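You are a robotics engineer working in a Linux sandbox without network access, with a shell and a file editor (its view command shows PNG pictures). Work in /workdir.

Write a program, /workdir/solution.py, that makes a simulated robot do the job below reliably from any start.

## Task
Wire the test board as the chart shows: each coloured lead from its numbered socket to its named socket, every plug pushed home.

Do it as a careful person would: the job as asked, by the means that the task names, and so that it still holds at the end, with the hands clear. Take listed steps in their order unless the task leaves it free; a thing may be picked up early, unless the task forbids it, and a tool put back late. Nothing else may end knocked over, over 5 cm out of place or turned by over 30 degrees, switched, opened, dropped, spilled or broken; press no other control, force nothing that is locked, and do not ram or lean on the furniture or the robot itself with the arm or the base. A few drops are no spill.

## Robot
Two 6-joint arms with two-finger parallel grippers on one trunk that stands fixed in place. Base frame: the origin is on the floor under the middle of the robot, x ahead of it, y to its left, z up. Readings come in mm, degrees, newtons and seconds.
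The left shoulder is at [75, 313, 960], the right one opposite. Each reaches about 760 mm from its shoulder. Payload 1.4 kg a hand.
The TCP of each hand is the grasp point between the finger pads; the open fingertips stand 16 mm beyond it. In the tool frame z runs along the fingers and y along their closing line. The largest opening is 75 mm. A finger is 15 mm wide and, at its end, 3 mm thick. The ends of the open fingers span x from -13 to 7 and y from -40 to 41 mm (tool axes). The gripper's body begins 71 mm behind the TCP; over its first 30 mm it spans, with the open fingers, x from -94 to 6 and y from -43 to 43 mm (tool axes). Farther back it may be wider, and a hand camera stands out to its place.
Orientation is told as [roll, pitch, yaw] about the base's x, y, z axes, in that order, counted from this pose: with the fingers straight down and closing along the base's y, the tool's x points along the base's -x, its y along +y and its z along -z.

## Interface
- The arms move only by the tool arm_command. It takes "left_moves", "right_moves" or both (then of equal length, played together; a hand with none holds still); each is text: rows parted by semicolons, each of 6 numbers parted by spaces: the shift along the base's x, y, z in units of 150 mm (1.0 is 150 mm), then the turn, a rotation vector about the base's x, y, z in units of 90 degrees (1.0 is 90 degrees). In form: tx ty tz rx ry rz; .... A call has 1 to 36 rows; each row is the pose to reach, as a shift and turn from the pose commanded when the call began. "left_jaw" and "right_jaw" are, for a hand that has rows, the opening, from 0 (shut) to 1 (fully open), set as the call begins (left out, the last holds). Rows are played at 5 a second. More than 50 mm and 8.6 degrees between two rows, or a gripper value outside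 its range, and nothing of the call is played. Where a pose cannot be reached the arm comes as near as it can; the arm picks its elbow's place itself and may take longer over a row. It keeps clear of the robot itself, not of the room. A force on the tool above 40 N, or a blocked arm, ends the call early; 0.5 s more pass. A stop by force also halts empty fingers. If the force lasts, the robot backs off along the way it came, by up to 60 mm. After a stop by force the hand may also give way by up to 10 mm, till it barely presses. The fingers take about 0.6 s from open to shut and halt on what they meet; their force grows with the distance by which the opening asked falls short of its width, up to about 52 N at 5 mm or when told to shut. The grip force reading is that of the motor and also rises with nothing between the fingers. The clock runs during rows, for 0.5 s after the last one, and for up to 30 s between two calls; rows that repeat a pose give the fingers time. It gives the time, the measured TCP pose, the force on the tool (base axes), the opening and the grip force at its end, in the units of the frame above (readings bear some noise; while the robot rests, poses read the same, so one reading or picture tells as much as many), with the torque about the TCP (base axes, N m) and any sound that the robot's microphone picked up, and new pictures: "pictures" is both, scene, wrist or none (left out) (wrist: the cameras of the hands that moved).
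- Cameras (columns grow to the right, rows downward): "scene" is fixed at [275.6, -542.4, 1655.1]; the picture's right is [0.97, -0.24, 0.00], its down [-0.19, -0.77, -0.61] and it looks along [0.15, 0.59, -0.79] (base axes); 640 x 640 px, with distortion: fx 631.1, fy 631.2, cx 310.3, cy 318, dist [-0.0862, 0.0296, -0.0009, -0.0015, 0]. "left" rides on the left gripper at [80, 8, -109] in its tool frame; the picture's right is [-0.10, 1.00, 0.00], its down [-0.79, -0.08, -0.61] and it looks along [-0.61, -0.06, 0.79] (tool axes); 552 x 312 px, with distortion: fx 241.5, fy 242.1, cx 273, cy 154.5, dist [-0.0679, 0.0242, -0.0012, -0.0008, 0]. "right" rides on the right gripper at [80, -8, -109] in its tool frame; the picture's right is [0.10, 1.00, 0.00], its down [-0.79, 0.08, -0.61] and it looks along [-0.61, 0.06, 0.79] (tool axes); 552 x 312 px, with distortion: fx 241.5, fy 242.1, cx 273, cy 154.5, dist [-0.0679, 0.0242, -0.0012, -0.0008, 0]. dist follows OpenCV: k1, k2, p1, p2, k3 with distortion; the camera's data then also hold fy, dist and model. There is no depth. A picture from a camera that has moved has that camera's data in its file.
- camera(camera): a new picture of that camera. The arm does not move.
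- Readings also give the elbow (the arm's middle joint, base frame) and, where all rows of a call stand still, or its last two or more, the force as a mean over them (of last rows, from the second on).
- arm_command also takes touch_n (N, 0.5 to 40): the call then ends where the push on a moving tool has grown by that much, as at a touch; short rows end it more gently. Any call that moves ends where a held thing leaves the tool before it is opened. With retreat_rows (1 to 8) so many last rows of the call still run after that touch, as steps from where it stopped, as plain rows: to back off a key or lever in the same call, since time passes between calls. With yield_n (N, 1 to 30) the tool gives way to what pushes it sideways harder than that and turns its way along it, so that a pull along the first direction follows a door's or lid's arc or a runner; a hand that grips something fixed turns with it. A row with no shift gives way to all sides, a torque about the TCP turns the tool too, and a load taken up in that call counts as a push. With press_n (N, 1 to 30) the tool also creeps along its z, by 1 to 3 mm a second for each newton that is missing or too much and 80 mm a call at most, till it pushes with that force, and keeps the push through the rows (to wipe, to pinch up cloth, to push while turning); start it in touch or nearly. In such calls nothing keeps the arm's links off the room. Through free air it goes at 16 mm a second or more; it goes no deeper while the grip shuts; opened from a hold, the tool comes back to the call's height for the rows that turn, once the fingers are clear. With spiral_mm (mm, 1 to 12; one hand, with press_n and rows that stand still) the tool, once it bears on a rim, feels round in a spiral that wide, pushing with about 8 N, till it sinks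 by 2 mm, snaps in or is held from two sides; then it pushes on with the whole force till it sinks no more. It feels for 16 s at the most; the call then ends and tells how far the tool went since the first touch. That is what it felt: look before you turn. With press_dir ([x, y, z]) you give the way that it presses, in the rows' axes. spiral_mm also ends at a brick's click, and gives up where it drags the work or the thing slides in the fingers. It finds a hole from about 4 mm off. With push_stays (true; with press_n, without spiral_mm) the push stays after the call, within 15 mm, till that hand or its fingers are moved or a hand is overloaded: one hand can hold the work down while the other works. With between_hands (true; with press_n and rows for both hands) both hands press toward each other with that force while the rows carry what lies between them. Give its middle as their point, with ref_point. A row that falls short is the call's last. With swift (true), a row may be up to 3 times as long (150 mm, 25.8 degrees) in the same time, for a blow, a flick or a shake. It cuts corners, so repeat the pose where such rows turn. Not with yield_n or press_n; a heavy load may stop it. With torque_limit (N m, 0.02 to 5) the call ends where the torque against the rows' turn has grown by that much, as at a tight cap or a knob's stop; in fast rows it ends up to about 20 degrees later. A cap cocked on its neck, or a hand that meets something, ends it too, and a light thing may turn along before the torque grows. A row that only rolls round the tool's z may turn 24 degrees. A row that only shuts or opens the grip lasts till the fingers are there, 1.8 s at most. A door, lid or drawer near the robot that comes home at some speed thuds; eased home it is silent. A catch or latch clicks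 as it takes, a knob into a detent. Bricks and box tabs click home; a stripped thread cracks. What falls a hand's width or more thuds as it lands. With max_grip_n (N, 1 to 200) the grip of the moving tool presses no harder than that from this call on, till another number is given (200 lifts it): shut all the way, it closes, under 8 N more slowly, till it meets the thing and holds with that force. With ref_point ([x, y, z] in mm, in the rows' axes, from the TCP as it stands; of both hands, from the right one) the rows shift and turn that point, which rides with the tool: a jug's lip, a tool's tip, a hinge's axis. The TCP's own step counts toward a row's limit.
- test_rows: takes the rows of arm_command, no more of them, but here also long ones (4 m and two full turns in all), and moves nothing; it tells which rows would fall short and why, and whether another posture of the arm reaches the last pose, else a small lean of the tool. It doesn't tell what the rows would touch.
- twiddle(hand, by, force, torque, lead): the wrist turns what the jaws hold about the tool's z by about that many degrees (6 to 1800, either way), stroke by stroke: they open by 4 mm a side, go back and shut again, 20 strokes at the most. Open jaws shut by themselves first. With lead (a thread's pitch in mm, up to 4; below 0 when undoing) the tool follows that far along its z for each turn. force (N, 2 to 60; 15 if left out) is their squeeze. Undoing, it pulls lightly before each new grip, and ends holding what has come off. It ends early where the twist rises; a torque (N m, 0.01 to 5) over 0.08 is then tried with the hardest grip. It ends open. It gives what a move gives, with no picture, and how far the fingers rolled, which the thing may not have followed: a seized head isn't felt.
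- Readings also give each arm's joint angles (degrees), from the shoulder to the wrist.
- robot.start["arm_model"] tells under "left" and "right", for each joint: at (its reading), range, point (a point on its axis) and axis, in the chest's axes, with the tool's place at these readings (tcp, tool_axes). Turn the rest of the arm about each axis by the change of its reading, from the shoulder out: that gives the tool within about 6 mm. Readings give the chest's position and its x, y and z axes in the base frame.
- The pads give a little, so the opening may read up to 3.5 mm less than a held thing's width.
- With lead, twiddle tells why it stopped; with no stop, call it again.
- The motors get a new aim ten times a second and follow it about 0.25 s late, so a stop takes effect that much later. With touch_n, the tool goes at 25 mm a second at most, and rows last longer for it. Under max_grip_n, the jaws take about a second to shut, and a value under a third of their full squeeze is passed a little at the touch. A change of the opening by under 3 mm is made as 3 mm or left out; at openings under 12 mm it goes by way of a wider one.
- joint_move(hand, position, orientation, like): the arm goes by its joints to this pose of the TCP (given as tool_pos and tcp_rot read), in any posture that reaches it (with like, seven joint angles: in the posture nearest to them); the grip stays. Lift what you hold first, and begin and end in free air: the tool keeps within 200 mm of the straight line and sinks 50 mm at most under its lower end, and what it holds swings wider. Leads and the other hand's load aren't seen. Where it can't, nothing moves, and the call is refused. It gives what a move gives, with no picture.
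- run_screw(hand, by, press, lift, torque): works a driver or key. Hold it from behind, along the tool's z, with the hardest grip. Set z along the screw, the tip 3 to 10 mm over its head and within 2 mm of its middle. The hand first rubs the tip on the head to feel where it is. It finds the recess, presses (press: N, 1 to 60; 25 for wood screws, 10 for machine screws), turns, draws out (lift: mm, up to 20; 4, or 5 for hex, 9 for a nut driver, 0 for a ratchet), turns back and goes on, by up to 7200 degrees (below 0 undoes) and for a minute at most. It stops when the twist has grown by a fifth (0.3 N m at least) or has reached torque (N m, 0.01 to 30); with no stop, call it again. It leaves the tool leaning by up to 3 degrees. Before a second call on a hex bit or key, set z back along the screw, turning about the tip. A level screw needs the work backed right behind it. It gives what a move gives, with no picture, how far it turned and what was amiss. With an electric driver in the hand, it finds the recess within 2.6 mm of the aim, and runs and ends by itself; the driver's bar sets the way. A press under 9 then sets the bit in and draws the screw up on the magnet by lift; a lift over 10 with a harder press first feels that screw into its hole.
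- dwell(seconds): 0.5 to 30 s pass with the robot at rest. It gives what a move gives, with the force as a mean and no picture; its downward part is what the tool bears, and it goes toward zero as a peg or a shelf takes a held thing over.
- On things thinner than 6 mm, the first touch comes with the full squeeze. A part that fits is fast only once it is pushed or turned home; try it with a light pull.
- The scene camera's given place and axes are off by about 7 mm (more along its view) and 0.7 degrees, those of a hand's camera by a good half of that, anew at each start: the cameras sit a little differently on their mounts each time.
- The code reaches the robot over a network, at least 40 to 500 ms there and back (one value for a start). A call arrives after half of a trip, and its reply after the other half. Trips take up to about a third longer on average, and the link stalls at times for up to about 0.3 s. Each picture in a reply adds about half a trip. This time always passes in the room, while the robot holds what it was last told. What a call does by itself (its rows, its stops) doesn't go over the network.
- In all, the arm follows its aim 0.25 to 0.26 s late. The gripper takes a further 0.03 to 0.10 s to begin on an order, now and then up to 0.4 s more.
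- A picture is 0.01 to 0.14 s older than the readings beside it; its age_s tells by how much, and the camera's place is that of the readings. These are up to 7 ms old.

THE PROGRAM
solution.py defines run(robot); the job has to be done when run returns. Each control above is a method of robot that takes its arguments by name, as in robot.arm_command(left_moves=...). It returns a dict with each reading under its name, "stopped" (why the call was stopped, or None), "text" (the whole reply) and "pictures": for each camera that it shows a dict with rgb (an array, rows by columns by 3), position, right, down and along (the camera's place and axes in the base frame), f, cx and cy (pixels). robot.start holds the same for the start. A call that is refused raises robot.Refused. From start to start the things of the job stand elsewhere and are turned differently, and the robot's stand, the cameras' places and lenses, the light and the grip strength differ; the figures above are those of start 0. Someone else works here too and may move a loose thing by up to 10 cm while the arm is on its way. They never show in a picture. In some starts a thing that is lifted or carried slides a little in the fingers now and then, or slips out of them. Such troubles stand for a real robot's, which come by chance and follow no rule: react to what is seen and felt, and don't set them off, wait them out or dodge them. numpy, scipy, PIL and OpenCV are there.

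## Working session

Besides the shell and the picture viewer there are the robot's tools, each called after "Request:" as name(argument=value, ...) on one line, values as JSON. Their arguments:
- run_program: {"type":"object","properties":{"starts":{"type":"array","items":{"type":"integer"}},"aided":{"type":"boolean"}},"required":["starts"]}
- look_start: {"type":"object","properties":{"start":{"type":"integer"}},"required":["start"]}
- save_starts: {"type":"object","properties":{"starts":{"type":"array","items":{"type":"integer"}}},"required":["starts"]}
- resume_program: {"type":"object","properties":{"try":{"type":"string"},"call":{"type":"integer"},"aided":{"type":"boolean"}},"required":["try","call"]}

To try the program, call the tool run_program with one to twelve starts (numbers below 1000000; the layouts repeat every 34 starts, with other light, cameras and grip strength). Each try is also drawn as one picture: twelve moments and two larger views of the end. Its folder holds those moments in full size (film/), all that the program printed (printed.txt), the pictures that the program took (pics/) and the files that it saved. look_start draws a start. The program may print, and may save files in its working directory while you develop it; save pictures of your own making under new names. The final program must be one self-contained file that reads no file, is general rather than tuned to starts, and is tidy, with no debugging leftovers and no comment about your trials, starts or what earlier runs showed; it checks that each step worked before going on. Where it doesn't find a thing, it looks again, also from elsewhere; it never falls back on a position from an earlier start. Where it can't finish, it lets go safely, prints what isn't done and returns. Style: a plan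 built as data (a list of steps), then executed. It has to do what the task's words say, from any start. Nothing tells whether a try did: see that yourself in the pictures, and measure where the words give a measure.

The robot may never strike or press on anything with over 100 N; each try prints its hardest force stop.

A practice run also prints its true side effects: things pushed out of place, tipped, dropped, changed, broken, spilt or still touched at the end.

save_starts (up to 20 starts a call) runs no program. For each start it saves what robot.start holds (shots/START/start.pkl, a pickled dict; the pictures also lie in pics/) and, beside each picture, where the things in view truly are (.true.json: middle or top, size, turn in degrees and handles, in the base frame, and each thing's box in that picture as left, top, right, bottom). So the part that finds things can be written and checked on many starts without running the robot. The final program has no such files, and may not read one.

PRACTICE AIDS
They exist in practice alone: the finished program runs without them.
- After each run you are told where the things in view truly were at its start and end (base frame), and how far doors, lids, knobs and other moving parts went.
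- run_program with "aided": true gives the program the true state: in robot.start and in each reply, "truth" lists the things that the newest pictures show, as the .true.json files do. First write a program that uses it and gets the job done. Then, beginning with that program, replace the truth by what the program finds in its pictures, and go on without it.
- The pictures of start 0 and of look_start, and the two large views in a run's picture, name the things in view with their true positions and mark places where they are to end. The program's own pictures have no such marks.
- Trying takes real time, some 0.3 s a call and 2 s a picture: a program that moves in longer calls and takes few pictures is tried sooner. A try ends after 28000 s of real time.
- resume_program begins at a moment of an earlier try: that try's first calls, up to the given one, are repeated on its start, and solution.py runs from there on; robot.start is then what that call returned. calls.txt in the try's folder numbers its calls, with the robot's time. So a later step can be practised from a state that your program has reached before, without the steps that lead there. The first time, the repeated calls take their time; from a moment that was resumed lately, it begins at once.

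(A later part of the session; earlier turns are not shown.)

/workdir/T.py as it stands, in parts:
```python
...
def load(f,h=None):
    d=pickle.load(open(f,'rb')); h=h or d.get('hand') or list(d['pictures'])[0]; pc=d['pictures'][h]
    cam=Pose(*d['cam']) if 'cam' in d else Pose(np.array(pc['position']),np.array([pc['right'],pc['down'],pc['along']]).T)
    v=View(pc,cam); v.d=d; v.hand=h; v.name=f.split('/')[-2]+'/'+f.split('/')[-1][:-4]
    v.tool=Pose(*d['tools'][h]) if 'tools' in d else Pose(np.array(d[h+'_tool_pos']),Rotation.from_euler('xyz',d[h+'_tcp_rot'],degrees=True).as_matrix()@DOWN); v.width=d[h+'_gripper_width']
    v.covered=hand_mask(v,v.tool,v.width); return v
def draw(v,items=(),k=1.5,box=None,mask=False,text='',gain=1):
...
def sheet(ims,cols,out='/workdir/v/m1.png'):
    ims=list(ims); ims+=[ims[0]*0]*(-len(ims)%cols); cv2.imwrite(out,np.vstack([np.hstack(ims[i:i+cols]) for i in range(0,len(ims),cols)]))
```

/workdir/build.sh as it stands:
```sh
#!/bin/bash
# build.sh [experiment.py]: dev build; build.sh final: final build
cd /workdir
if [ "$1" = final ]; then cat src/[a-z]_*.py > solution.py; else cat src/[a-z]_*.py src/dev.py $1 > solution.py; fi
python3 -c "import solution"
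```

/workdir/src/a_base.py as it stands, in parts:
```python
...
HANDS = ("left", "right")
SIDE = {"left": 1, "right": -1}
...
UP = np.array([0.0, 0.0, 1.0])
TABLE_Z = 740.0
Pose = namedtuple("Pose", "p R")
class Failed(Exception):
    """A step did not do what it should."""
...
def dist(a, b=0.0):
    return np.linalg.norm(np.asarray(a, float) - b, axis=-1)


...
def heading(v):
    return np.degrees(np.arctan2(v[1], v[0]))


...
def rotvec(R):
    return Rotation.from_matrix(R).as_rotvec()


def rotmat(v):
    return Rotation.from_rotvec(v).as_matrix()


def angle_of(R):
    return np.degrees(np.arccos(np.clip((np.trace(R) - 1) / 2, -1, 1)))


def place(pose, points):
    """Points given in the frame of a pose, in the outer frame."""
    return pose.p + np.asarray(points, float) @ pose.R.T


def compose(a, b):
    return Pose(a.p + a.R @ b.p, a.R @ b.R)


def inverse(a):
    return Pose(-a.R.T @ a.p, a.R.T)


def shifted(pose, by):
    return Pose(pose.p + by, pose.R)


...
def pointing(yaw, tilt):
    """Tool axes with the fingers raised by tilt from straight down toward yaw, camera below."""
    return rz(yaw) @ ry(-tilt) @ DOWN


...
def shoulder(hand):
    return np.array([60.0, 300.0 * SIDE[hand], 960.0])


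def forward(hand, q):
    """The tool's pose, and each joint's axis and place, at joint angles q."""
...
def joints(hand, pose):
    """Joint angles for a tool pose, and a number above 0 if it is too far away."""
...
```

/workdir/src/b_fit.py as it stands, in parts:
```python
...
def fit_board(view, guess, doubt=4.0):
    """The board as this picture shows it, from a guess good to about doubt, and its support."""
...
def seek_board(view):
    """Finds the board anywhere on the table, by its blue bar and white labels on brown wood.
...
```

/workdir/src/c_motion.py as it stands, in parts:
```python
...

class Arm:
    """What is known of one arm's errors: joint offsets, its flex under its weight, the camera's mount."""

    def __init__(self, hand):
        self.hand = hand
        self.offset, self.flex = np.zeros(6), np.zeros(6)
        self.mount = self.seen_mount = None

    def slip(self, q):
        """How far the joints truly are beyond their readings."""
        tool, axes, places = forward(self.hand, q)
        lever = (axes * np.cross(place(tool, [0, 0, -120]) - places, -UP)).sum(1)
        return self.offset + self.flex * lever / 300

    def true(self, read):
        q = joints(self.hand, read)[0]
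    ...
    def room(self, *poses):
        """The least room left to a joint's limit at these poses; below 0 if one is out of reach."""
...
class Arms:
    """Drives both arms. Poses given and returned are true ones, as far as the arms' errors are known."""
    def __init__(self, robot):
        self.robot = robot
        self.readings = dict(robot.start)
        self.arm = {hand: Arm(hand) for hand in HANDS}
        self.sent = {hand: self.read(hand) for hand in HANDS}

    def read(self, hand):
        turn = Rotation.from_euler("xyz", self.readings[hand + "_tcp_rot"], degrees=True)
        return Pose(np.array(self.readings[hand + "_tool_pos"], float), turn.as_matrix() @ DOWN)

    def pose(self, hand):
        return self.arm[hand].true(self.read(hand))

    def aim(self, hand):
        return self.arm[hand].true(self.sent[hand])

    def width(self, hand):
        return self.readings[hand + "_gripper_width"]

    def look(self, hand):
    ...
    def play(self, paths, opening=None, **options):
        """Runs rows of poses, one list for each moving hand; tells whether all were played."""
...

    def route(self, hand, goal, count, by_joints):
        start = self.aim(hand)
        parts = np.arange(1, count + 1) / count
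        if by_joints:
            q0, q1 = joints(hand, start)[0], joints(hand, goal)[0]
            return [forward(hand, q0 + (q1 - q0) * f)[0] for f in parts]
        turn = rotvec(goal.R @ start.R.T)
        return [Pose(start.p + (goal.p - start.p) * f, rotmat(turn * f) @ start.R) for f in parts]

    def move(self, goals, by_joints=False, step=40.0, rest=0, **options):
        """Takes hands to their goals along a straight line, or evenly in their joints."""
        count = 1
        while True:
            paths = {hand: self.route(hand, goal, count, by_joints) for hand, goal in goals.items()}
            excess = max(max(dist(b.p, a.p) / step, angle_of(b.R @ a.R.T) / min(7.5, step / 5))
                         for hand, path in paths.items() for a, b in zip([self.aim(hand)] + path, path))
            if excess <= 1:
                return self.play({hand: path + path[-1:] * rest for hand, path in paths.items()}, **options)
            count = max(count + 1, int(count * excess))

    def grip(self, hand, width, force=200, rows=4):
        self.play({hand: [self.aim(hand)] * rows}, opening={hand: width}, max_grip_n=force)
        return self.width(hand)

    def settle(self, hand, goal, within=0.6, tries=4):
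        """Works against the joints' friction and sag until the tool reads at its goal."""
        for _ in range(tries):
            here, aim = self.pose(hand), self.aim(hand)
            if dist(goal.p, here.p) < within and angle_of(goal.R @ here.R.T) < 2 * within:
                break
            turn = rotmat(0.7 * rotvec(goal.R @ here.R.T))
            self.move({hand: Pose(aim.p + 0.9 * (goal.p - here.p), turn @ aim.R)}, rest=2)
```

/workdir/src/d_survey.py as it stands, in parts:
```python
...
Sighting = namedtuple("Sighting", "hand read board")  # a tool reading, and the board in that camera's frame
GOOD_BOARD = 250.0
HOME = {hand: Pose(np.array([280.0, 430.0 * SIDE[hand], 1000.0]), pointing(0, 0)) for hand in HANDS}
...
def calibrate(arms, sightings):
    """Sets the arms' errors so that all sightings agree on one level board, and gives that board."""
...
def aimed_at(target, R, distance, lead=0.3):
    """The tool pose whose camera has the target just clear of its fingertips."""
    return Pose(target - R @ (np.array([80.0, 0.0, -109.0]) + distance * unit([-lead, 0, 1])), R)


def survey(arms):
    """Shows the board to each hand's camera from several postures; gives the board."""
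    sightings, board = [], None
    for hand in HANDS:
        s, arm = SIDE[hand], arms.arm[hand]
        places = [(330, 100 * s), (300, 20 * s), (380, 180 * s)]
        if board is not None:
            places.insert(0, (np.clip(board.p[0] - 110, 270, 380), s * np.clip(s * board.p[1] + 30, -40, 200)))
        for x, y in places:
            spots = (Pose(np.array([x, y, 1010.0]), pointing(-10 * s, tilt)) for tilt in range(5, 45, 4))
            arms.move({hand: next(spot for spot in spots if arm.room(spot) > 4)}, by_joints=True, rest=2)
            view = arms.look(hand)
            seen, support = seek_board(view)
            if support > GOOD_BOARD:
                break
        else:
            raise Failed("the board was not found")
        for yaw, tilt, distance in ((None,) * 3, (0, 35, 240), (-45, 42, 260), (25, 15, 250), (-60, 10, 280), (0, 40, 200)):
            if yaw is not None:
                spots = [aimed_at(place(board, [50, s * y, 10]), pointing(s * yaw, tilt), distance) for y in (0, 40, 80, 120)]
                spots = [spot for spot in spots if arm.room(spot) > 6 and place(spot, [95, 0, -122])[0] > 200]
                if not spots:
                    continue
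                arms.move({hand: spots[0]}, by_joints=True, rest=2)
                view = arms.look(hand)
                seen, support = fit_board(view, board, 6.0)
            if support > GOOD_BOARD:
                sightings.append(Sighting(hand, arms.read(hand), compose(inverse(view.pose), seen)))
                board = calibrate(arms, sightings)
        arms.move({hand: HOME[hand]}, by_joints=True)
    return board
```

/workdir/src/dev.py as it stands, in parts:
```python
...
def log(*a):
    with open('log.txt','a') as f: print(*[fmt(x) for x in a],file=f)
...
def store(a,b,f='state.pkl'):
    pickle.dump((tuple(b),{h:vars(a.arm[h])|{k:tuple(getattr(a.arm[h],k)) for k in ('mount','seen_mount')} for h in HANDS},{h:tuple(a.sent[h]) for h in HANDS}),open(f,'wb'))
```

View /workdir/v/m1.png

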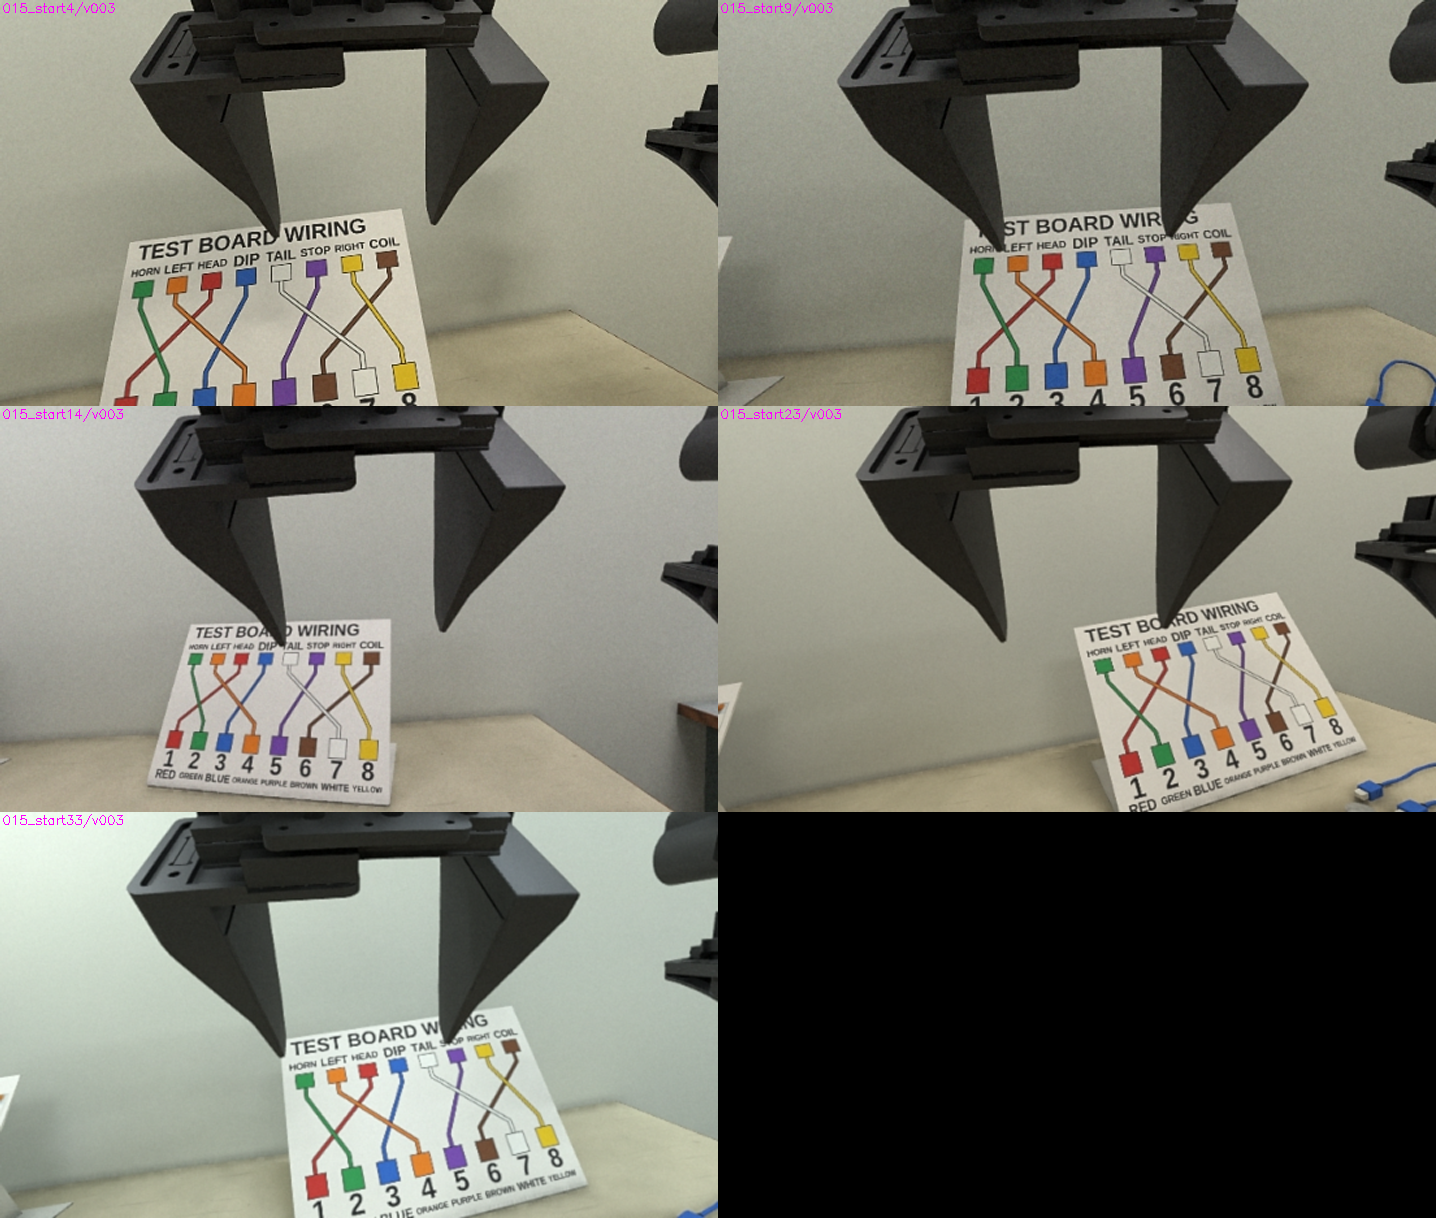

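```bash
cd /workdir; python3 - <<'E'
s=open('src/c_motion.py').read()
s=s.replace('''class Arm:
    """What is known of one arm's errors: joint offsets, its flex under its weight, the camera's mount."""

    def __init__(self, hand):
        self.hand = hand
        self.offset, self.flex = np.zeros(6), np.zeros(6)
        self.mount = self.seen_mount = None
''','''# Balls (x, y, z, radius) that cover the gripper in the tool's frame; a finger's y counts from its pad.
FINGER_BALLS = np.array([(-2, 1.5, 9, 7.5), (-6, 3, -4, 11), (-11, 6, -20, 16), (-14, 10, -44, 22), (-42, 8, -46, 17),
                         (-72, 8, -58, 18)], float)
PALM_BALLS = np.array([(x, y, -82, 30) for x in (-18, -70) for y in (-22, 22)] +
                      [(-44, 0, -120, 35), (-44, 0, -166, 42), (92, 0, -120, 22), (55, 0, -112, 12), (20, 0, -110, 15)], float)
WORLD = Pose(np.zeros(3), np.eye(3))
FURNITURE = [(WORLD, (-500, -2000, 0), (2000, 2000, TABLE_Z)), (WORLD, (-500, -480, 0), (150, 480, 900))]
CLEAR = 25.0


def between(hand, start, goal, part, by_joints):
    if by_joints:
        first, last = joints(hand, start)[0], joints(hand, goal)[0]
        return forward(hand, first + (last - first) * part)[0]
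    return Pose(start.p + (goal.p - start.p) * part, rotmat(rotvec(goal.R @ start.R.T) * part) @ start.R)


def gap(first, second):
    return (dist(first[:, None, :3], second[:, :3]) - first[:, 3:] - second[:, 3]).min()


class Arm:
    """What is known of one arm: its joint offsets, its flex under its weight, its camera's mount, its load."""

    def __init__(self, hand):
        self.hand = hand
        self.offset, self.flex = np.zeros(6), np.zeros(6)
        self.mount = self.seen_mount = None
        self.hanging = 0.0

    def balls(self, pose, width):
        """Balls that cover the arm and the lead that hangs from it."""
        _, upper, elbow, fore, wrist, _ = forward(self.hand, joints(self.hand, pose)[0])[2]
        finger = FINGER_BALLS + [0, width / 2, 0, 0]
        gripper = np.r_[finger, finger * [1, -1, 1, 1], PALM_BALLS]
        parts = np.linspace(0, 1, 6)[:, None]
        links = np.r_[upper + parts * (elbow - upper), elbow + parts * (fore - elbow), [(fore + wrist) / 2]]
        lead = pose.p - np.arange(self.hanging, 40, -30)[:, None] * UP
        return np.r_[np.c_[place(pose, gripper[:, :3]), gripper[:, 3]], np.c_[links, np.full(len(links), 48)],
                     np.c_[lead, np.full(len(lead), 15)]]
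''')
s=s.replace('''        self.sent = {hand: self.read(hand) for hand in HANDS}

    def read''','''        self.sent = {hand: self.read(hand) for hand in HANDS}
        self.boxes = list(FURNITURE)
        self.chance = np.random.default_rng(0)

    def read''')
a=s.index('    def route('); b=s.index('    def grip(')
s=s[:a]+'''    def move(self, goals, by_joints=False, step=40.0, rest=0, **options):
        """Takes hands to their goals along a straight line, or evenly in their joints."""
        count = 1
        while True:
            paths = {hand: [between(hand, self.aim(hand), goal, k / count, by_joints) for k in range(count + 1)]
                     for hand, goal in goals.items()}
            excess = max(max(dist(b.p, a.p) / step, angle_of(b.R @ a.R.T) / min(7.5, step / 5))
                         for path in paths.values() for a, b in zip(path, path[1:]))
            if excess <= 1:
                return self.play({hand: path[1:] + path[-1:] * rest for hand, path in paths.items()}, **options)
            count = max(count + 1, int(count * excess))

    def margin(self, poses, boxes=None, widths=None):
        """The room that is left, in mm, if hands stood at these poses: to joint limits, things and each other."""
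        least = min(4 * self.arm[hand].room(pose) for hand, pose in poses.items())
        if least < 0:
            return least - 100
        balls = {hand: self.arm[hand].balls(poses[hand] if hand in poses else self.aim(hand),
                                            (widths or {}).get(hand, self.width(hand))) for hand in HANDS}
        moved = np.concatenate([balls[hand] for hand in poses])
        for frame, low, high in self.boxes if boxes is None else boxes:
            local = (moved[:, :3] - frame.p) @ frame.R
            least = min(least, (dist(local, np.clip(local, low, high)) - moved[:, 3]).min())
        return min(least, gap(*balls.values()))

    def travel(self, goals, tether=np.inf, step=40.0):
        """Takes hands to their goals round all obstacles, and at most tether apart."""
        def margin(poses):
            left, right = (poses[hand] if hand in poses else self.aim(hand) for hand in HANDS)
            return min(self.margin(poses), CLEAR + tether - dist(left.p, right.p))

        def way(first, last):
            """Whether the straight way (False) or that by joints (True) is free; None if neither is."""
            length = max(dist(first[h].p, last[h].p) + 3 * angle_of(first[h].R @ last[h].R.T) for h in goals)
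            parts = sorted(np.linspace(0, 1, int(length / 25) + 3), key=lambda part: abs(part - 0.5))
            for by_joints in (False, True):
                if all(margin({h: between(h, first[h], last[h], part, by_joints) for h in goals}) > need for part in parts):
                    return by_joints
            return None

        def detours():
            yield []
            for rise in (60, 120, 200):
                yield [{hand: shifted(poses[hand], rise * UP) for hand in goals} for poses in (start, goals)]
            for size in np.linspace(0.2, 2.0, 600):
                yield [{hand: Pose(middle.p + size * self.chance.normal([0, 30 * SIDE[hand], 20], 60),
                                   rotmat(self.chance.normal(0, 0.2 * size, 3)) @ middle.R)
                        for hand in goals for middle in [between(hand, start[hand], goals[hand], part, True)]}
                       for part in np.sort(self.chance.random(self.chance.integers(1, 3)))]

        start = {hand: self.aim(hand) for hand in goals}
        need = min(CLEAR, margin(start) - 4, margin(goals) - 4)
        if margin(goals) < 0:
            raise Failed("a pose is out of reach")
        for stops in detours():
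            legs = list(zip([start] + stops, stops + [goals]))
            if all(margin(stop) > need for stop in stops) and all(way(*leg) is not None for leg in legs):
                if not all(self.move(leg[1], way(*leg), step, 2 * (leg[1] is goals)) for leg in legs):
                    raise Failed("an arm was stopped on its way")
                return
        raise Failed("no free way was found")

    def best(self, options, enough=CLEAR, **keys):
        """Of options in order of liking, each a list of hand poses, the first with enough room, else the roomiest."""
        most, choice = 0.0, None
        for option in options:
            least = np.inf
            for poses in option:
                least = min(least, self.margin(poses, **keys))
                if least <= most:
                    break
            if least > most:
                most, choice = least, option
            if most >= enough:
                break
        if choice is None:
            raise Failed("no pose with room enough was found")
        return choice

'''+s[b:]
open('src/c_motion.py','w').write(s)
s=open('src/d_survey.py').read()
a=s.index('def survey(')
s=s[:a]+'''def survey(arms):
    """Shows the board to each hand's camera from several postures; gives the board."""
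    sightings, board = [], None
    for hand in HANDS:
        s = SIDE[hand]
        places = [(330, 100 * s), (300, 20 * s), (380, 180 * s)]
        if board is not None:
            places.insert(0, (np.clip(board.p[0] - 110, 270, 380), s * np.clip(s * board.p[1] + 30, -40, 200)))
        for x, y in places:
            arms.travel(*arms.best([{hand: Pose(np.array([x, y, 1010.0]), pointing(-10 * s, tilt))}] for tilt in range(5, 45, 4)))
            view = arms.look(hand)
            seen, support = seek_board(view)
            if support > GOOD_BOARD:
                break
        else:
            raise Failed("the board was not found")
        for posture in (None, (0, 35, 240), (-45, 42, 260), (25, 15, 250), (-60, 10, 280), (0, 40, 200)):
            if posture:
                yaw, tilt, distance = posture
                arms.travel(*arms.best([{hand: aimed_at(place(board, [50, s * y, 10]), pointing(s * yaw * k, tilt + more), distance)}]
                                       for k in (1, 0.5, 0, -1) for more in (0, 10, 20) for y in (0, 40, 80, 120)))
                view = arms.look(hand)
                seen, support = fit_board(view, board, 6.0)
            if support > GOOD_BOARD:
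                sightings.append(Sighting(hand, arms.read(hand), compose(inverse(view.pose), seen)))
                board = calibrate(arms, sightings)
        arms.travel({hand: HOME[hand]})
    return board


def look_down(arms, hand, target, distance):
    """A picture of a place on the table, from as steeply above as the arm can."""
    toward = heading(target - shoulder(hand))
    arms.travel(*arms.best([{hand: aimed_at(target, pointing(toward + turn, tilt), distance)}]
                           for tilt in range(-10, 60, 5) for turn in (0, 30, -30, 90, -90)))
    return arms.look(hand)
'''
open('src/d_survey.py','w').write(s)
E
cat > exp.py <<'E'
def run(robot):
    a=Arms(robot); b=survey(a); store(a,b)
    a.boxes.append((b,(-54,-179,0),(163,179,60))); a.boxes.append((b,(200,-300,0),(450,300,250)))
    h='left' if b.p[1]>0 else 'right'
    for y,yaw in((0,0),(SIDE[h]*100,-15*SIDE[h])):
        a.travel(*a.best([{h:Pose(place(b,[x,y,z]),pointing(yaw,35))}] for x in (-20,-60,-100) for z in (300,260,340))); a.look(h)
    a.travel({h:HOME[h]})
    for h in HANDS:
        for x in(-140,30,200):
            try: look_down(a,h,place(b,[x,SIDE[h]*240,-8]),300)
            except Failed as e: log('FAIL',e)
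        pl=[t for t in a.readings.get('truth',[]) if 'plug' in t['name'] and SIDE[h]*(t['centre'][1]-b.p[1])>0]
        a.travel({h:HOME[h]})
E
./build.sh exp.py && echo ok
```

```text
ok
```

Request:
run_program(starts=[0,6,14,23,27,30,2,11], aided=true)

```text
start 0: the program ran to its end; ended at 123 s after 45 calls; force stops 0; side effects: none; picture: runs/021_start0/film.png
truly, at the start (base frame, mm): red lead middle [463.0, -318.0, 744.0]; red plug middle [450.0, -218.0, 749.0], turned -4.0 degrees; red plug middle [492.0, -220.0, 747.0], turned -6.0 degrees; green lead middle [576.0, 424.0, 745.0]; green plug middle [532.0, 328.0, 747.0], turned 164.0 degrees; green plug middle [572.0, 329.0, 747.0], turned 162.0 degrees; blue lead middle [646.0, -258.0, 743.0]; blue plug middle [618.0, -162.0, 747.0], turned 4.0 degrees; blue plug middle [660.0, -159.0, 747.0], turned 5.0 degrees; orange lead middle [344.0, 314.0, 743.0]; orange plug middle [349.0, 213.0, 747.0], turned -165.0 degrees; orange plug middle [389.0, 224.0, 747.0], turned -165.0 degrees; purple lead middle [598.0, 425.0, 744.0]; purple plug middle [642.0, 331.0, 747.0], turned -147.0 degrees; purple plug middle [671.0, 360.0, 747.0], turned -147.0 degrees; brown lead middle [572.0, -289.0, 743.0]
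truly, at the end (base frame, mm): red lead middle [463.0, -318.0, 744.0]; red plug middle [450.0, -218.0, 749.0], turned -4.0 degrees; red plug middle [492.0, -220.0, 747.0], turned -6.0 degrees; green lead middle [576.0, 424.0, 745.0]; green plug middle [532.0, 328.0, 747.0], turned 164.0 degrees; green plug middle [572.0, 329.0, 747.0], turned 162.0 degrees; blue lead middle [646.0, -258.0, 743.0]; blue plug middle [618.0, -162.0, 747.0], turned 4.0 degrees; blue plug middle [660.0, -159.0, 747.0], turned 5.0 degrees; orange lead middle [344.0, 314.0, 743.0]; orange plug middle [349.0, 213.0, 747.0], turned -165.0 degrees; orange plug middle [389.0, 224.0, 747.0], turned -165.0 degrees; purple lead middle [598.0, 425.0, 744.0]; purple plug middle [642.0, 331.0, 747.0], turned -147.0 degrees; purple plug middle [671.0, 360.0, 747.0], turned -147.0 degrees; brown lead middle [572.0, -289.0, 743.0]

start 6: the program ran to its end; ended at 98 s after 45 calls; force stops 0; side effects: none; picture: runs/021_start6/film.png
truly, at the start (base frame, mm): red lead middle [341.0, -261.0, 746.0]; red plug middle [327.0, -167.0, 747.0], turned -8.0 degrees; red plug middle [374.0, -159.0, 747.0], turned -12.0 degrees; green lead middle [533.0, 349.0, 744.0]; green plug middle [533.0, 246.0, 747.0], turned -172.0 degrees; green plug middle [572.0, 259.0, 747.0], turned -168.0 degrees; blue lead middle [658.0, -327.0, 743.0]; blue plug middle [613.0, -237.0, 747.0], turned 15.0 degrees; blue plug middle [654.0, -226.0, 747.0], turned 15.0 degrees; orange lead middle [351.0, 374.0, 743.0]; orange plug middle [331.0, 275.0, 747.0], turned -179.0 degrees; orange plug middle [373.0, 275.0, 747.0], turned -179.0 degrees; purple lead middle [774.0, 319.0, 743.0]; purple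 plug middle [739.0, 224.0, 747.0], turned 172.0 degrees; purple plug middle [781.0, 218.0, 747.0], turned 172.0 degrees; brown lead middle [548.0, -343.0, 743.0]
truly, at the end (base frame, mm): red lead middle [341.0, -261.0, 746.0]; red plug middle [327.0, -167.0, 747.0], turned -8.0 degrees; red plug middle [374.0, -159.0, 747.0], turned -12.0 degrees; green lead middle [533.0, 349.0, 744.0]; green plug middle [533.0, 246.0, 747.0], turned -172.0 degrees; green plug middle [572.0, 259.0, 747.0], turned -168.0 degrees; blue lead middle [658.0, -327.0, 743.0]; blue plug middle [613.0, -237.0, 747.0], turned 15.0 degrees; blue plug middle [654.0, -226.0, 747.0], turned 15.0 degrees; orange lead middle [351.0, 374.0, 743.0]; orange plug middle [331.0, 275.0, 747.0], turned -179.0 degrees; orange plug middle [373.0, 275.0, 747.0], turned -179.0 degrees; purple lead middle [774.0, 319.0, 743.0]; purple plug middle [739.0, 224.0, 747.0], turned 172.0 degrees; purple plug middle [781.0, 218.0, 747.0], turned 172.0 degrees; brown lead middle [548.0, -343.0, 743.0]

start 14: the program ran to its end; ended at 117 s after 45 calls; force stops 0; side effects: none; picture: runs/021_start14/film.png
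truly, at the start (base frame, mm): red lead middle [404.0, -71.0, 746.0]; red plug middle [348.0, 12.0, 747.0], turned 23.0 degrees; red plug middle [387.0, 28.0, 747.0], turned 23.0 degrees; green lead middle [541.0, 518.0, 743.0]; green plug middle [531.0, 418.0, 747.0], turned -173.0 degrees; green plug middle [573.0, 423.0, 747.0], turned -173.0 degrees; blue lead middle [622.0, -223.0, 743.0]; blue plug middle [607.0, -124.0, 747.0], turned -4.0 degrees; blue plug middle [649.0, -126.0, 747.0], turned -3.0 degrees; orange lead middle [397.0, 490.0, 743.0]; orange plug middle [339.0, 407.0, 747.0], turned 157.0 degrees; orange plug middle [378.0, 391.0, 747.0], turned 157.0 degrees; purple lead middle [633.0, 487.0, 743.0]; purple plug middle [620.0, 387.0, 747.0], turned -176.0 degrees; purple plug middle [662.0, 390.0, 747.0], turned -176.0 degrees; brown lead middle [509.0, -179.0, 743.0]
truly, at the end (base frame, mm): red lead middle [404.0, -71.0, 746.0]; red plug middle [348.0, 12.0, 747.0], turned 23.0 degrees; red plug middle [387.0, 28.0, 747.0], turned 23.0 degrees; green lead middle [541.0, 518.0, 743.0]; green plug middle [531.0, 418.0, 747.0], turned -173.0 degrees; green plug middle [573.0, 423.0, 747.0], turned -173.0 degrees; blue lead middle [622.0, -223.0, 743.0]; blue plug middle [649.0, -126.0, 747.0], turned -3.0 degrees; orange lead middle [397.0, 490.0, 743.0]; orange plug middle [339.0, 407.0, 747.0], turned 157.0 degrees; orange plug middle [378.0, 391.0, 747.0], turned 157.0 degrees; purple lead middle [633.0, 487.0, 743.0]; purple plug middle [620.0, 387.0, 747.0], turned -176.0 degrees; purple plug middle [662.0, 390.0, 747.0], turned -176.0 degrees; brown lead middle [509.0, -179.0, 743.0]; brown plug middle [519.0, -79.0, 747.0],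 turned -17.0 degrees

start 23: the program ran to its end; ended at 101 s after 45 calls; force stops 0; side effects: none; picture: runs/021_start23/film.png
truly, at the start (base frame, mm): red lead middle [415.0, -416.0, 743.0]; red plug middle [388.0, -319.0, 747.0], turned 4.0 degrees; red plug middle [430.0, -316.0, 747.0], turned 4.0 degrees; green lead middle [523.0, 333.0, 743.0]; green plug middle [486.0, 240.0, 747.0], turned 170.0 degrees; green plug middle [527.0, 233.0, 747.0], turned 170.0 degrees; blue lead middle [619.0, -362.0, 743.0]; blue plug middle [583.0, -268.0, 747.0], turned 9.0 degrees; blue plug middle [624.0, -262.0, 747.0], turned 9.0 degrees; orange lead middle [333.0, 254.0, 743.0]; orange plug middle [308.0, 156.0, 747.0], turned 178.0 degrees; orange plug middle [350.0, 155.0, 747.0], turned 178.0 degrees; purple lead middle [634.0, 311.0, 743.0]; purple plug middle [605.0, 214.0, 747.0], turned 175.0 degrees; purple plug middle [647.0, 210.0, 747.0], turned 175.0 degrees; brown lead middle [487.0, -405.0, 743.0]
truly, at the end (base frame, mm): red lead middle [415.0, -416.0, 743.0]; red plug middle [388.0, -319.0, 747.0], turned 4.0 degrees; red plug middle [430.0, -316.0, 747.0], turned 4.0 degrees; green lead middle [523.0, 333.0, 743.0]; green plug middle [486.0, 240.0, 747.0], turned 170.0 degrees; green plug middle [527.0, 233.0, 747.0], turned 170.0 degrees; blue lead middle [619.0, -362.0, 743.0]; blue plug middle [583.0, -268.0, 747.0], turned 9.0 degrees; blue plug middle [624.0, -262.0, 747.0], turned 9.0 degrees; purple lead middle [634.0, 311.0, 743.0]; purple plug middle [605.0, 214.0, 747.0], turned 175.0 degrees; purple plug middle [647.0, 210.0, 747.0], turned 175.0 degrees; brown lead middle [487.0, -405.0,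 743.0]; brown plug middle [471.0, -305.0, 747.0], turned -3.0 degrees; brown plug middle [513.0, -307.0, 747.0], turned -3.0 degrees; white lead middle [381.0, 340.0, 743.0]

start 27: the program ran to its end; ended at 114 s after 45 calls; force stops 0; side effects: none; picture: runs/021_start27/film.png
truly, at the start (base frame, mm): red lead middle [331.0, -135.0, 743.0]; red plug middle [331.0, -34.0, 747.0], turned -12.0 degrees; red plug middle [372.0, -43.0, 747.0], turned -12.0 degrees; green lead middle [536.0, 469.0, 743.0]; green plug middle [533.0, 368.0, 747.0], turned -169.0 degrees; green plug middle [574.0, 376.0, 747.0], turned -169.0 degrees; blue lead middle [663.0, -232.0, 743.0]; blue plug middle [648.0, -133.0, 747.0], turned -3.0 degrees; blue plug middle [690.0, -135.0, 747.0], turned -3.0 degrees; orange lead middle [371.0, 392.0, 743.0]; orange plug middle [337.0, 297.0, 747.0], turned 172.0 degrees; orange plug middle [379.0, 291.0, 747.0], turned 172.0 degrees; purple lead middle [708.0, 412.0, 743.0]; purple plug middle [692.0, 313.0, 747.0], turned -177.0 degrees; purple plug middle [734.0, 315.0, 747.0], turned -177.0 degrees; brown lead middle [572.0, -223.0, 743.0]
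truly, at the end (base frame, mm): red lead middle [331.0, -135.0, 743.0]; red plug middle [331.0, -34.0, 747.0], turned -12.0 degrees; red plug middle [372.0, -43.0, 747.0], turned -12.0 degrees; green lead middle [536.0, 469.0, 743.0]; green plug middle [533.0, 368.0, 747.0], turned -169.0 degrees; green plug middle [574.0, 376.0, 747.0], turned -169.0 degrees; blue lead middle [663.0, -232.0, 743.0]; blue plug middle [648.0, -133.0, 747.0], turned -3.0 degrees; blue plug middle [690.0, -135.0, 747.0], turned -3.0 degrees; orange lead middle [371.0, 392.0, 743.0]; orange plug middle [337.0, 297.0, 747.0], turned 172.0 degrees; orange plug middle [379.0, 291.0, 747.0], turned 172.0 degrees; purple lead middle [708.0, 412.0, 743.0]; purple plug middle [692.0, 313.0, 747.0], turned -177.0 degrees; purple plug middle [734.0, 315.0, 747.0], turned -177.0 degrees; brown lead middle [572.0, -223.0, 743.0]

start 30: the program crashed; ended at 0 s after 0 calls; force stops 0; side effects: none; picture: runs/021_start30/film.png
truly, at the start (base frame, mm): red lead middle [312.0, -86.0, 744.0]; red plug middle [248.0, -17.0, 747.0], turned -17.0 degrees; red plug middle [288.0, -30.0, 747.0], turned -17.0 degrees; green lead middle [450.0, 444.0, 743.0]; green plug middle [424.0, 346.0, 747.0], turned 178.0 degrees; green plug middle [466.0, 345.0, 747.0], turned 178.0 degrees; blue lead middle [536.0, -216.0, 745.0]; blue plug middle [520.0, -114.0, 747.0], turned 1.0 degrees; blue plug middle [554.0, -123.0, 747.0], turned 5.0 degrees; orange lead middle [267.0, 479.0, 743.0]; orange plug middle [232.0, 383.0, 747.0], turned 169.0 degrees; orange plug middle [273.0, 379.0, 747.0], turned 173.0 degrees; purple lead middle [508.0, 492.0, 743.0]; purple plug middle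 [503.0, 391.0, 747.0], turned -171.0 degrees; purple plug middle [544.0, 397.0, 747.0], turned -171.0 degrees; brown lead middle [495.0, -211.0, 743.0]
truly, at the end (base frame, mm): red lead middle [312.0, -86.0, 744.0]; red plug middle [248.0, -17.0, 747.0], turned -17.0 degrees; red plug middle [288.0, -30.0, 747.0], turned -17.0 degrees; green lead middle [450.0, 444.0, 743.0]; green plug middle [424.0, 346.0, 747.0], turned 178.0 degrees; green plug middle [466.0, 345.0, 747.0], turned 178.0 degrees; blue lead middle [536.0, -216.0, 745.0]; blue plug middle [520.0, -114.0, 747.0], turned 1.0 degrees; blue plug middle [554.0, -123.0, 747.0], turned 5.0 degrees; orange lead middle [267.0, 479.0, 743.0]; orange plug middle [232.0, 383.0, 747.0], turned 169.0 degrees; orange plug middle [273.0, 379.0, 747.0], turned 173.0 degrees; purple lead middle [508.0, 492.0, 743.0]; purple plug middle [503.0, 391.0, 747.0], turned -171.0 degrees; purple plug middle [544.0, 397.0, 747.0], turned -171.0 degrees; brown lead middle [495.0, -211.0, 743.0]
Traceback (most recent call last):
  File "solution.py", line 789, in run
    a=Arms(robot); b=survey(a); store(a,b)
                     ~~~~~~^^^
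  File "solution.py", line 721, in survey
    arms.travel(*arms.best([{hand: Pose(np.array([x, y, 1010.0]), pointing(-10 * s, tilt))}] for tilt in range(5, 45, 4)))
                 ~~~~~~~~~^^^^^^^^^^^^^^^^^^^^^^^^^^^^^^^^^^^^^^^^^^^^^^^^^^^^^^^^^^^^^^^^^^^^^^^^^^^^^^^^^^^^^^^^^^^^^^^
  File "solution.py", line 657, in best
    raise Failed("no pose with room enough was found")
<run_path>.Failed: no pose with room enough was found

start 2: the program ran to its end; ended at 91 s after 45 calls; force stops 0; side effects: none; picture: runs/021_start2/film.png
truly, at the start (base frame, mm): red lead middle [405.0, -302.0, 743.0]; red plug middle [351.0, -217.0, 747.0], turned 21.0 degrees; red plug middle [390.0, -202.0, 747.0], turned 21.0 degrees; green lead middle [472.0, 426.0, 743.0]; green plug middle [430.0, 335.0, 747.0], turned 168.0 degrees; green plug middle [471.0, 326.0, 747.0], turned 168.0 degrees; blue lead middle [596.0, -294.0, 743.0]; blue plug middle [582.0, -194.0, 747.0], turned -4.0 degrees; blue plug middle [624.0, -197.0, 747.0], turned -4.0 degrees; orange lead middle [333.0, 348.0, 743.0]; orange plug middle [260.0, 279.0, 747.0], turned 146.0 degrees; orange plug middle [295.0, 255.0, 747.0], turned 146.0 degrees; purple lead middle [541.0, 413.0, 743.0]; purple plug middle [514.0, 316.0, 747.0], turned 177.0 degrees; purple plug middle [556.0, 313.0, 747.0], turned 177.0 degrees; brown lead middle [477.0, -280.0, 743.0]
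truly, at the end (base frame, mm): red lead middle [405.0, -302.0, 743.0]; red plug middle [351.0, -217.0, 747.0], turned 21.0 degrees; red plug middle [390.0, -202.0, 747.0], turned 21.0 degrees; green lead middle [472.0, 426.0, 743.0]; green plug middle [430.0, 335.0, 747.0], turned 168.0 degrees; green plug middle [471.0, 326.0, 747.0], turned 168.0 degrees; blue lead middle [596.0, -294.0, 743.0]; blue plug middle [582.0, -194.0, 747.0], turned -4.0 degrees; blue plug middle [624.0, -197.0, 747.0], turned -4.0 degrees; orange lead middle [333.0, 348.0, 743.0]; orange plug middle [260.0, 279.0, 747.0], turned 146.0 degrees; orange plug middle [295.0, 255.0, 747.0], turned 146.0 degrees; purple lead middle [541.0, 413.0, 743.0]; purple plug middle [514.0, 316.0, 747.0], turned 177.0 degrees; purple plug middle [556.0, 313.0, 747.0], turned 177.0 degrees; brown lead middle [477.0, -280.0, 743.0]

start 11: the program ran to its end; ended at 94 s after 45 calls; force stops 0; side effects: none; picture: runs/021_start11/film.png
truly, at the start (base frame, mm): red lead middle [381.0, -297.0, 743.0]; red plug middle [341.0, -204.0, 747.0], turned 11.0 degrees; red plug middle [382.0, -196.0, 747.0], turned 11.0 degrees; green lead middle [449.0, 397.0, 743.0]; green plug middle [437.0, 297.0, 747.0], turned -175.0 degrees; green plug middle [479.0, 300.0, 747.0], turned -175.0 degrees; blue lead middle [483.0, -292.0, 745.0]; blue plug middle [518.0, -195.0, 747.0], turned -27.0 degrees; blue plug middle [552.0, -222.0, 747.0], turned -32.0 degrees; orange lead middle [249.0, 290.0, 744.0]; orange plug middle [227.0, 191.0, 747.0], turned 180.0 degrees; orange plug middle [269.0, 191.0, 747.0], turned 179.0 degrees; purple lead middle [611.0, 397.0, 743.0]; purple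 plug middle [547.0, 319.0, 747.0], turned 153.0 degrees; purple plug middle [584.0, 299.0, 747.0], turned 153.0 degrees; brown lead middle [455.0, -298.0, 744.0]
truly, at the end (base frame, mm): red lead middle [381.0, -297.0, 743.0]; red plug middle [341.0, -204.0, 747.0], turned 11.0 degrees; red plug middle [382.0, -196.0, 747.0], turned 11.0 degrees; green lead middle [449.0, 397.0, 743.0]; green plug middle [437.0, 297.0, 747.0], turned -175.0 degrees; green plug middle [479.0, 300.0, 747.0], turned -175.0 degrees; blue lead middle [483.0, -292.0, 745.0]; blue plug middle [518.0, -195.0, 747.0], turned -27.0 degrees; blue plug middle [552.0, -222.0, 747.0], turned -32.0 degrees; orange lead middle [249.0, 290.0, 744.0]; orange plug middle [227.0, 191.0, 747.0], turned 180.0 degrees; orange plug middle [269.0, 191.0, 747.0], turned 179.0 degrees; purple lead middle [611.0, 397.0, 743.0]; purple plug middle [547.0, 319.0, 747.0], turned 153.0 degrees; purple plug middle [584.0, 299.0, 747.0], turned 153.0 degrees; brown lead middle [455.0, -298.0, 744.0]
```

```bash
cd /workdir; cat > t2.py <<'E'
exec(open('T.py').read())
for s in range(34):
    d=pickle.load(open(f'shots/{s}/start.pkl','rb')); print(s,d['left_tool_pos'],np.round(d['left_tcp_rot']),d['right_tool_pos'],np.round(d['right_tcp_rot'])) if s%3==0 else 0
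ims=[]
for s in (0,14,27):
    for n in (13,15,16,17,19,20):
        v=load(f'runs/021_start{s}/v{n:03d}.pkl'); ims.append(draw(v,k=.9))
sheet(ims,3)
E
python3 t2.py; grep -c FAIL runs/021*/log.txt; for s in 0 6 14 23 27 2 11; do grep calibrate runs/021_start$s/log.txt | tail -1 | cut -c1-220; done
```

```text
0 [239.2, 489.1, 970.0] [0. 0. 0.] [278.3, -433.7, 968.2] [-0.  0. -0.]
3 [209.9, 511.9, 970.2] [0. 0. 0.] [298.5, -402.2, 970.4] [-0. -0. -0.]
6 [252.7, 469.0, 968.5] [0. 0. 0.] [267.7, -454.2, 969.5] [-0.  0. -0.]
9 [305.0, 135.4, 970.6] [-0.  0. -0.] [301.2, -144.0, 1014.8] [ 0. -0. -0.]
12 [221.0, 501.0, 1016.9] [0. 0. 0.] [291.9, -415.2, 968.0] [-0. -0. -0.]
15 [255.4, 464.4, 1011.9] [0. 0. 0.] [312.4, -121.7, 970.3] [-0. -0.  0.]
18 [322.3, 91.9, 970.2] [ 0. -0. -0.] [366.4, -201.5, 970.4] [ 0. -0.  0.]
21 [323.6, 226.4, 1015.3] [-0. -0. -0.] [268.2, -57.5, 970.0] [ 0. -0.  0.]
24 [264.1, 293.2, 970.0] [-0. -0. -0.] [271.9, -24.2, 970.5] [0. 0. 0.]
27 [295.4, 263.2, 970.1] [ 0. -0. -0.] [292.1, -410.4, 968.9] [-0.  0. -0.]
30 [331.6, 331.5, 970.3] [ 0. -0. -0.] [273.0, -10.5, 970.8] [0. 0. 0.]
33 [304.1, 140.7, 970.1] [ 0. -0. -0.] [312.9, -121.6, 970.4] [ 0. -0.  0.]
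runs/021_start0/log.txt:0
runs/021_start11/log.txt:0
runs/021_start14/log.txt:0
runs/021_start2/log.txt:0
runs/021_start23/log.txt:0
runs/021_start27/log.txt:0
runs/021_start6/log.txt:0
calibrate 1.6s [475.9, 63.8, 755.0][0.0, 0.0, 0.7] right [0.4, 0.0, -0.1, -0.2, 0.1, -0.4] [82.1, -11.5, -108.2] res [0.6, 0.8, 0.9, 0.6, 1.3, 0.9, 1.3, 0.6, 0.4, 1.2, 0.2, 0.8]
calibrate 2.1s [476.4, 16.5, 755.0][0.0, 0.0, 0.9] right [1.2, -0.4, -0.3, -1.0, 0.1, -4.3] [80.0, -9.3, -108.2] res [1.1, 2.3, 1.7, 2.0, 2.0, 1.1, 1.2, 0.7, 1.3, 1.2, 1.6, 1.7]
calibrate 1.7s [482.4, 165.7, 755.0][0.0, 0.0, 1.6] right [1.1, -0.1, -0.6, -2.7, 0.6, -3.0] [77.7, -8.8, -113.0] res [0.3, 1.2, 0.7, 0.7, 0.6, 1.8, 1.0, 1.6, 1.0, 2.7, 0.6, 3.2]
calibrate 2.0s [429.6, -35.2, 755.0][0.0, 0.0, 0.0] right [-0.2, 0.0, -0.3, -0.2, -0.9, 2.2] [81.2, -7.9, -104.6] res [0.6, 0.4, 1.1, 1.0, 1.1, 1.3, 1.0, 0.7, 0.4, 0.6, 1.3, 1.4]
calibrate 1.8s [475.7, 114.1, 755.0][0.0, 0.0, 0.8] right [0.4, -0.2, -0.1, -0.7, -0.9, -2.3] [72.4, -9.2, -107.7] res [0.7, 0.7, 1.1, 0.6, 0.9, 1.2, 0.3, 0.9, 1.1, 1.2, 1.3]
calibrate 1.9s [380.6, 67.4, 755.0][0.0, 0.0, 1.4] right [0.9, -0.3, 0.0, -2.0, -0.3, 3.6] [78.8, -5.5, -108.9] res [0.5, 0.6, 0.9, 0.6, 1.1, 0.8, 0.7, 0.6, 1.0, 0.7, 1.1, 1.0]
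calibrate 1.8s [381.8, 53.9, 755.0][0.0, 0.0, -1.5] right [-1.1, 0.3, -0.7, 1.9, 1.0, 0.4] [78.7, -9.2, -108.5] res [1.8, 0.9, 0.7, 0.7, 0.9, 1.6, 0.9, 0.9, 1.8, 0.4, 0.9, 1.6]
```

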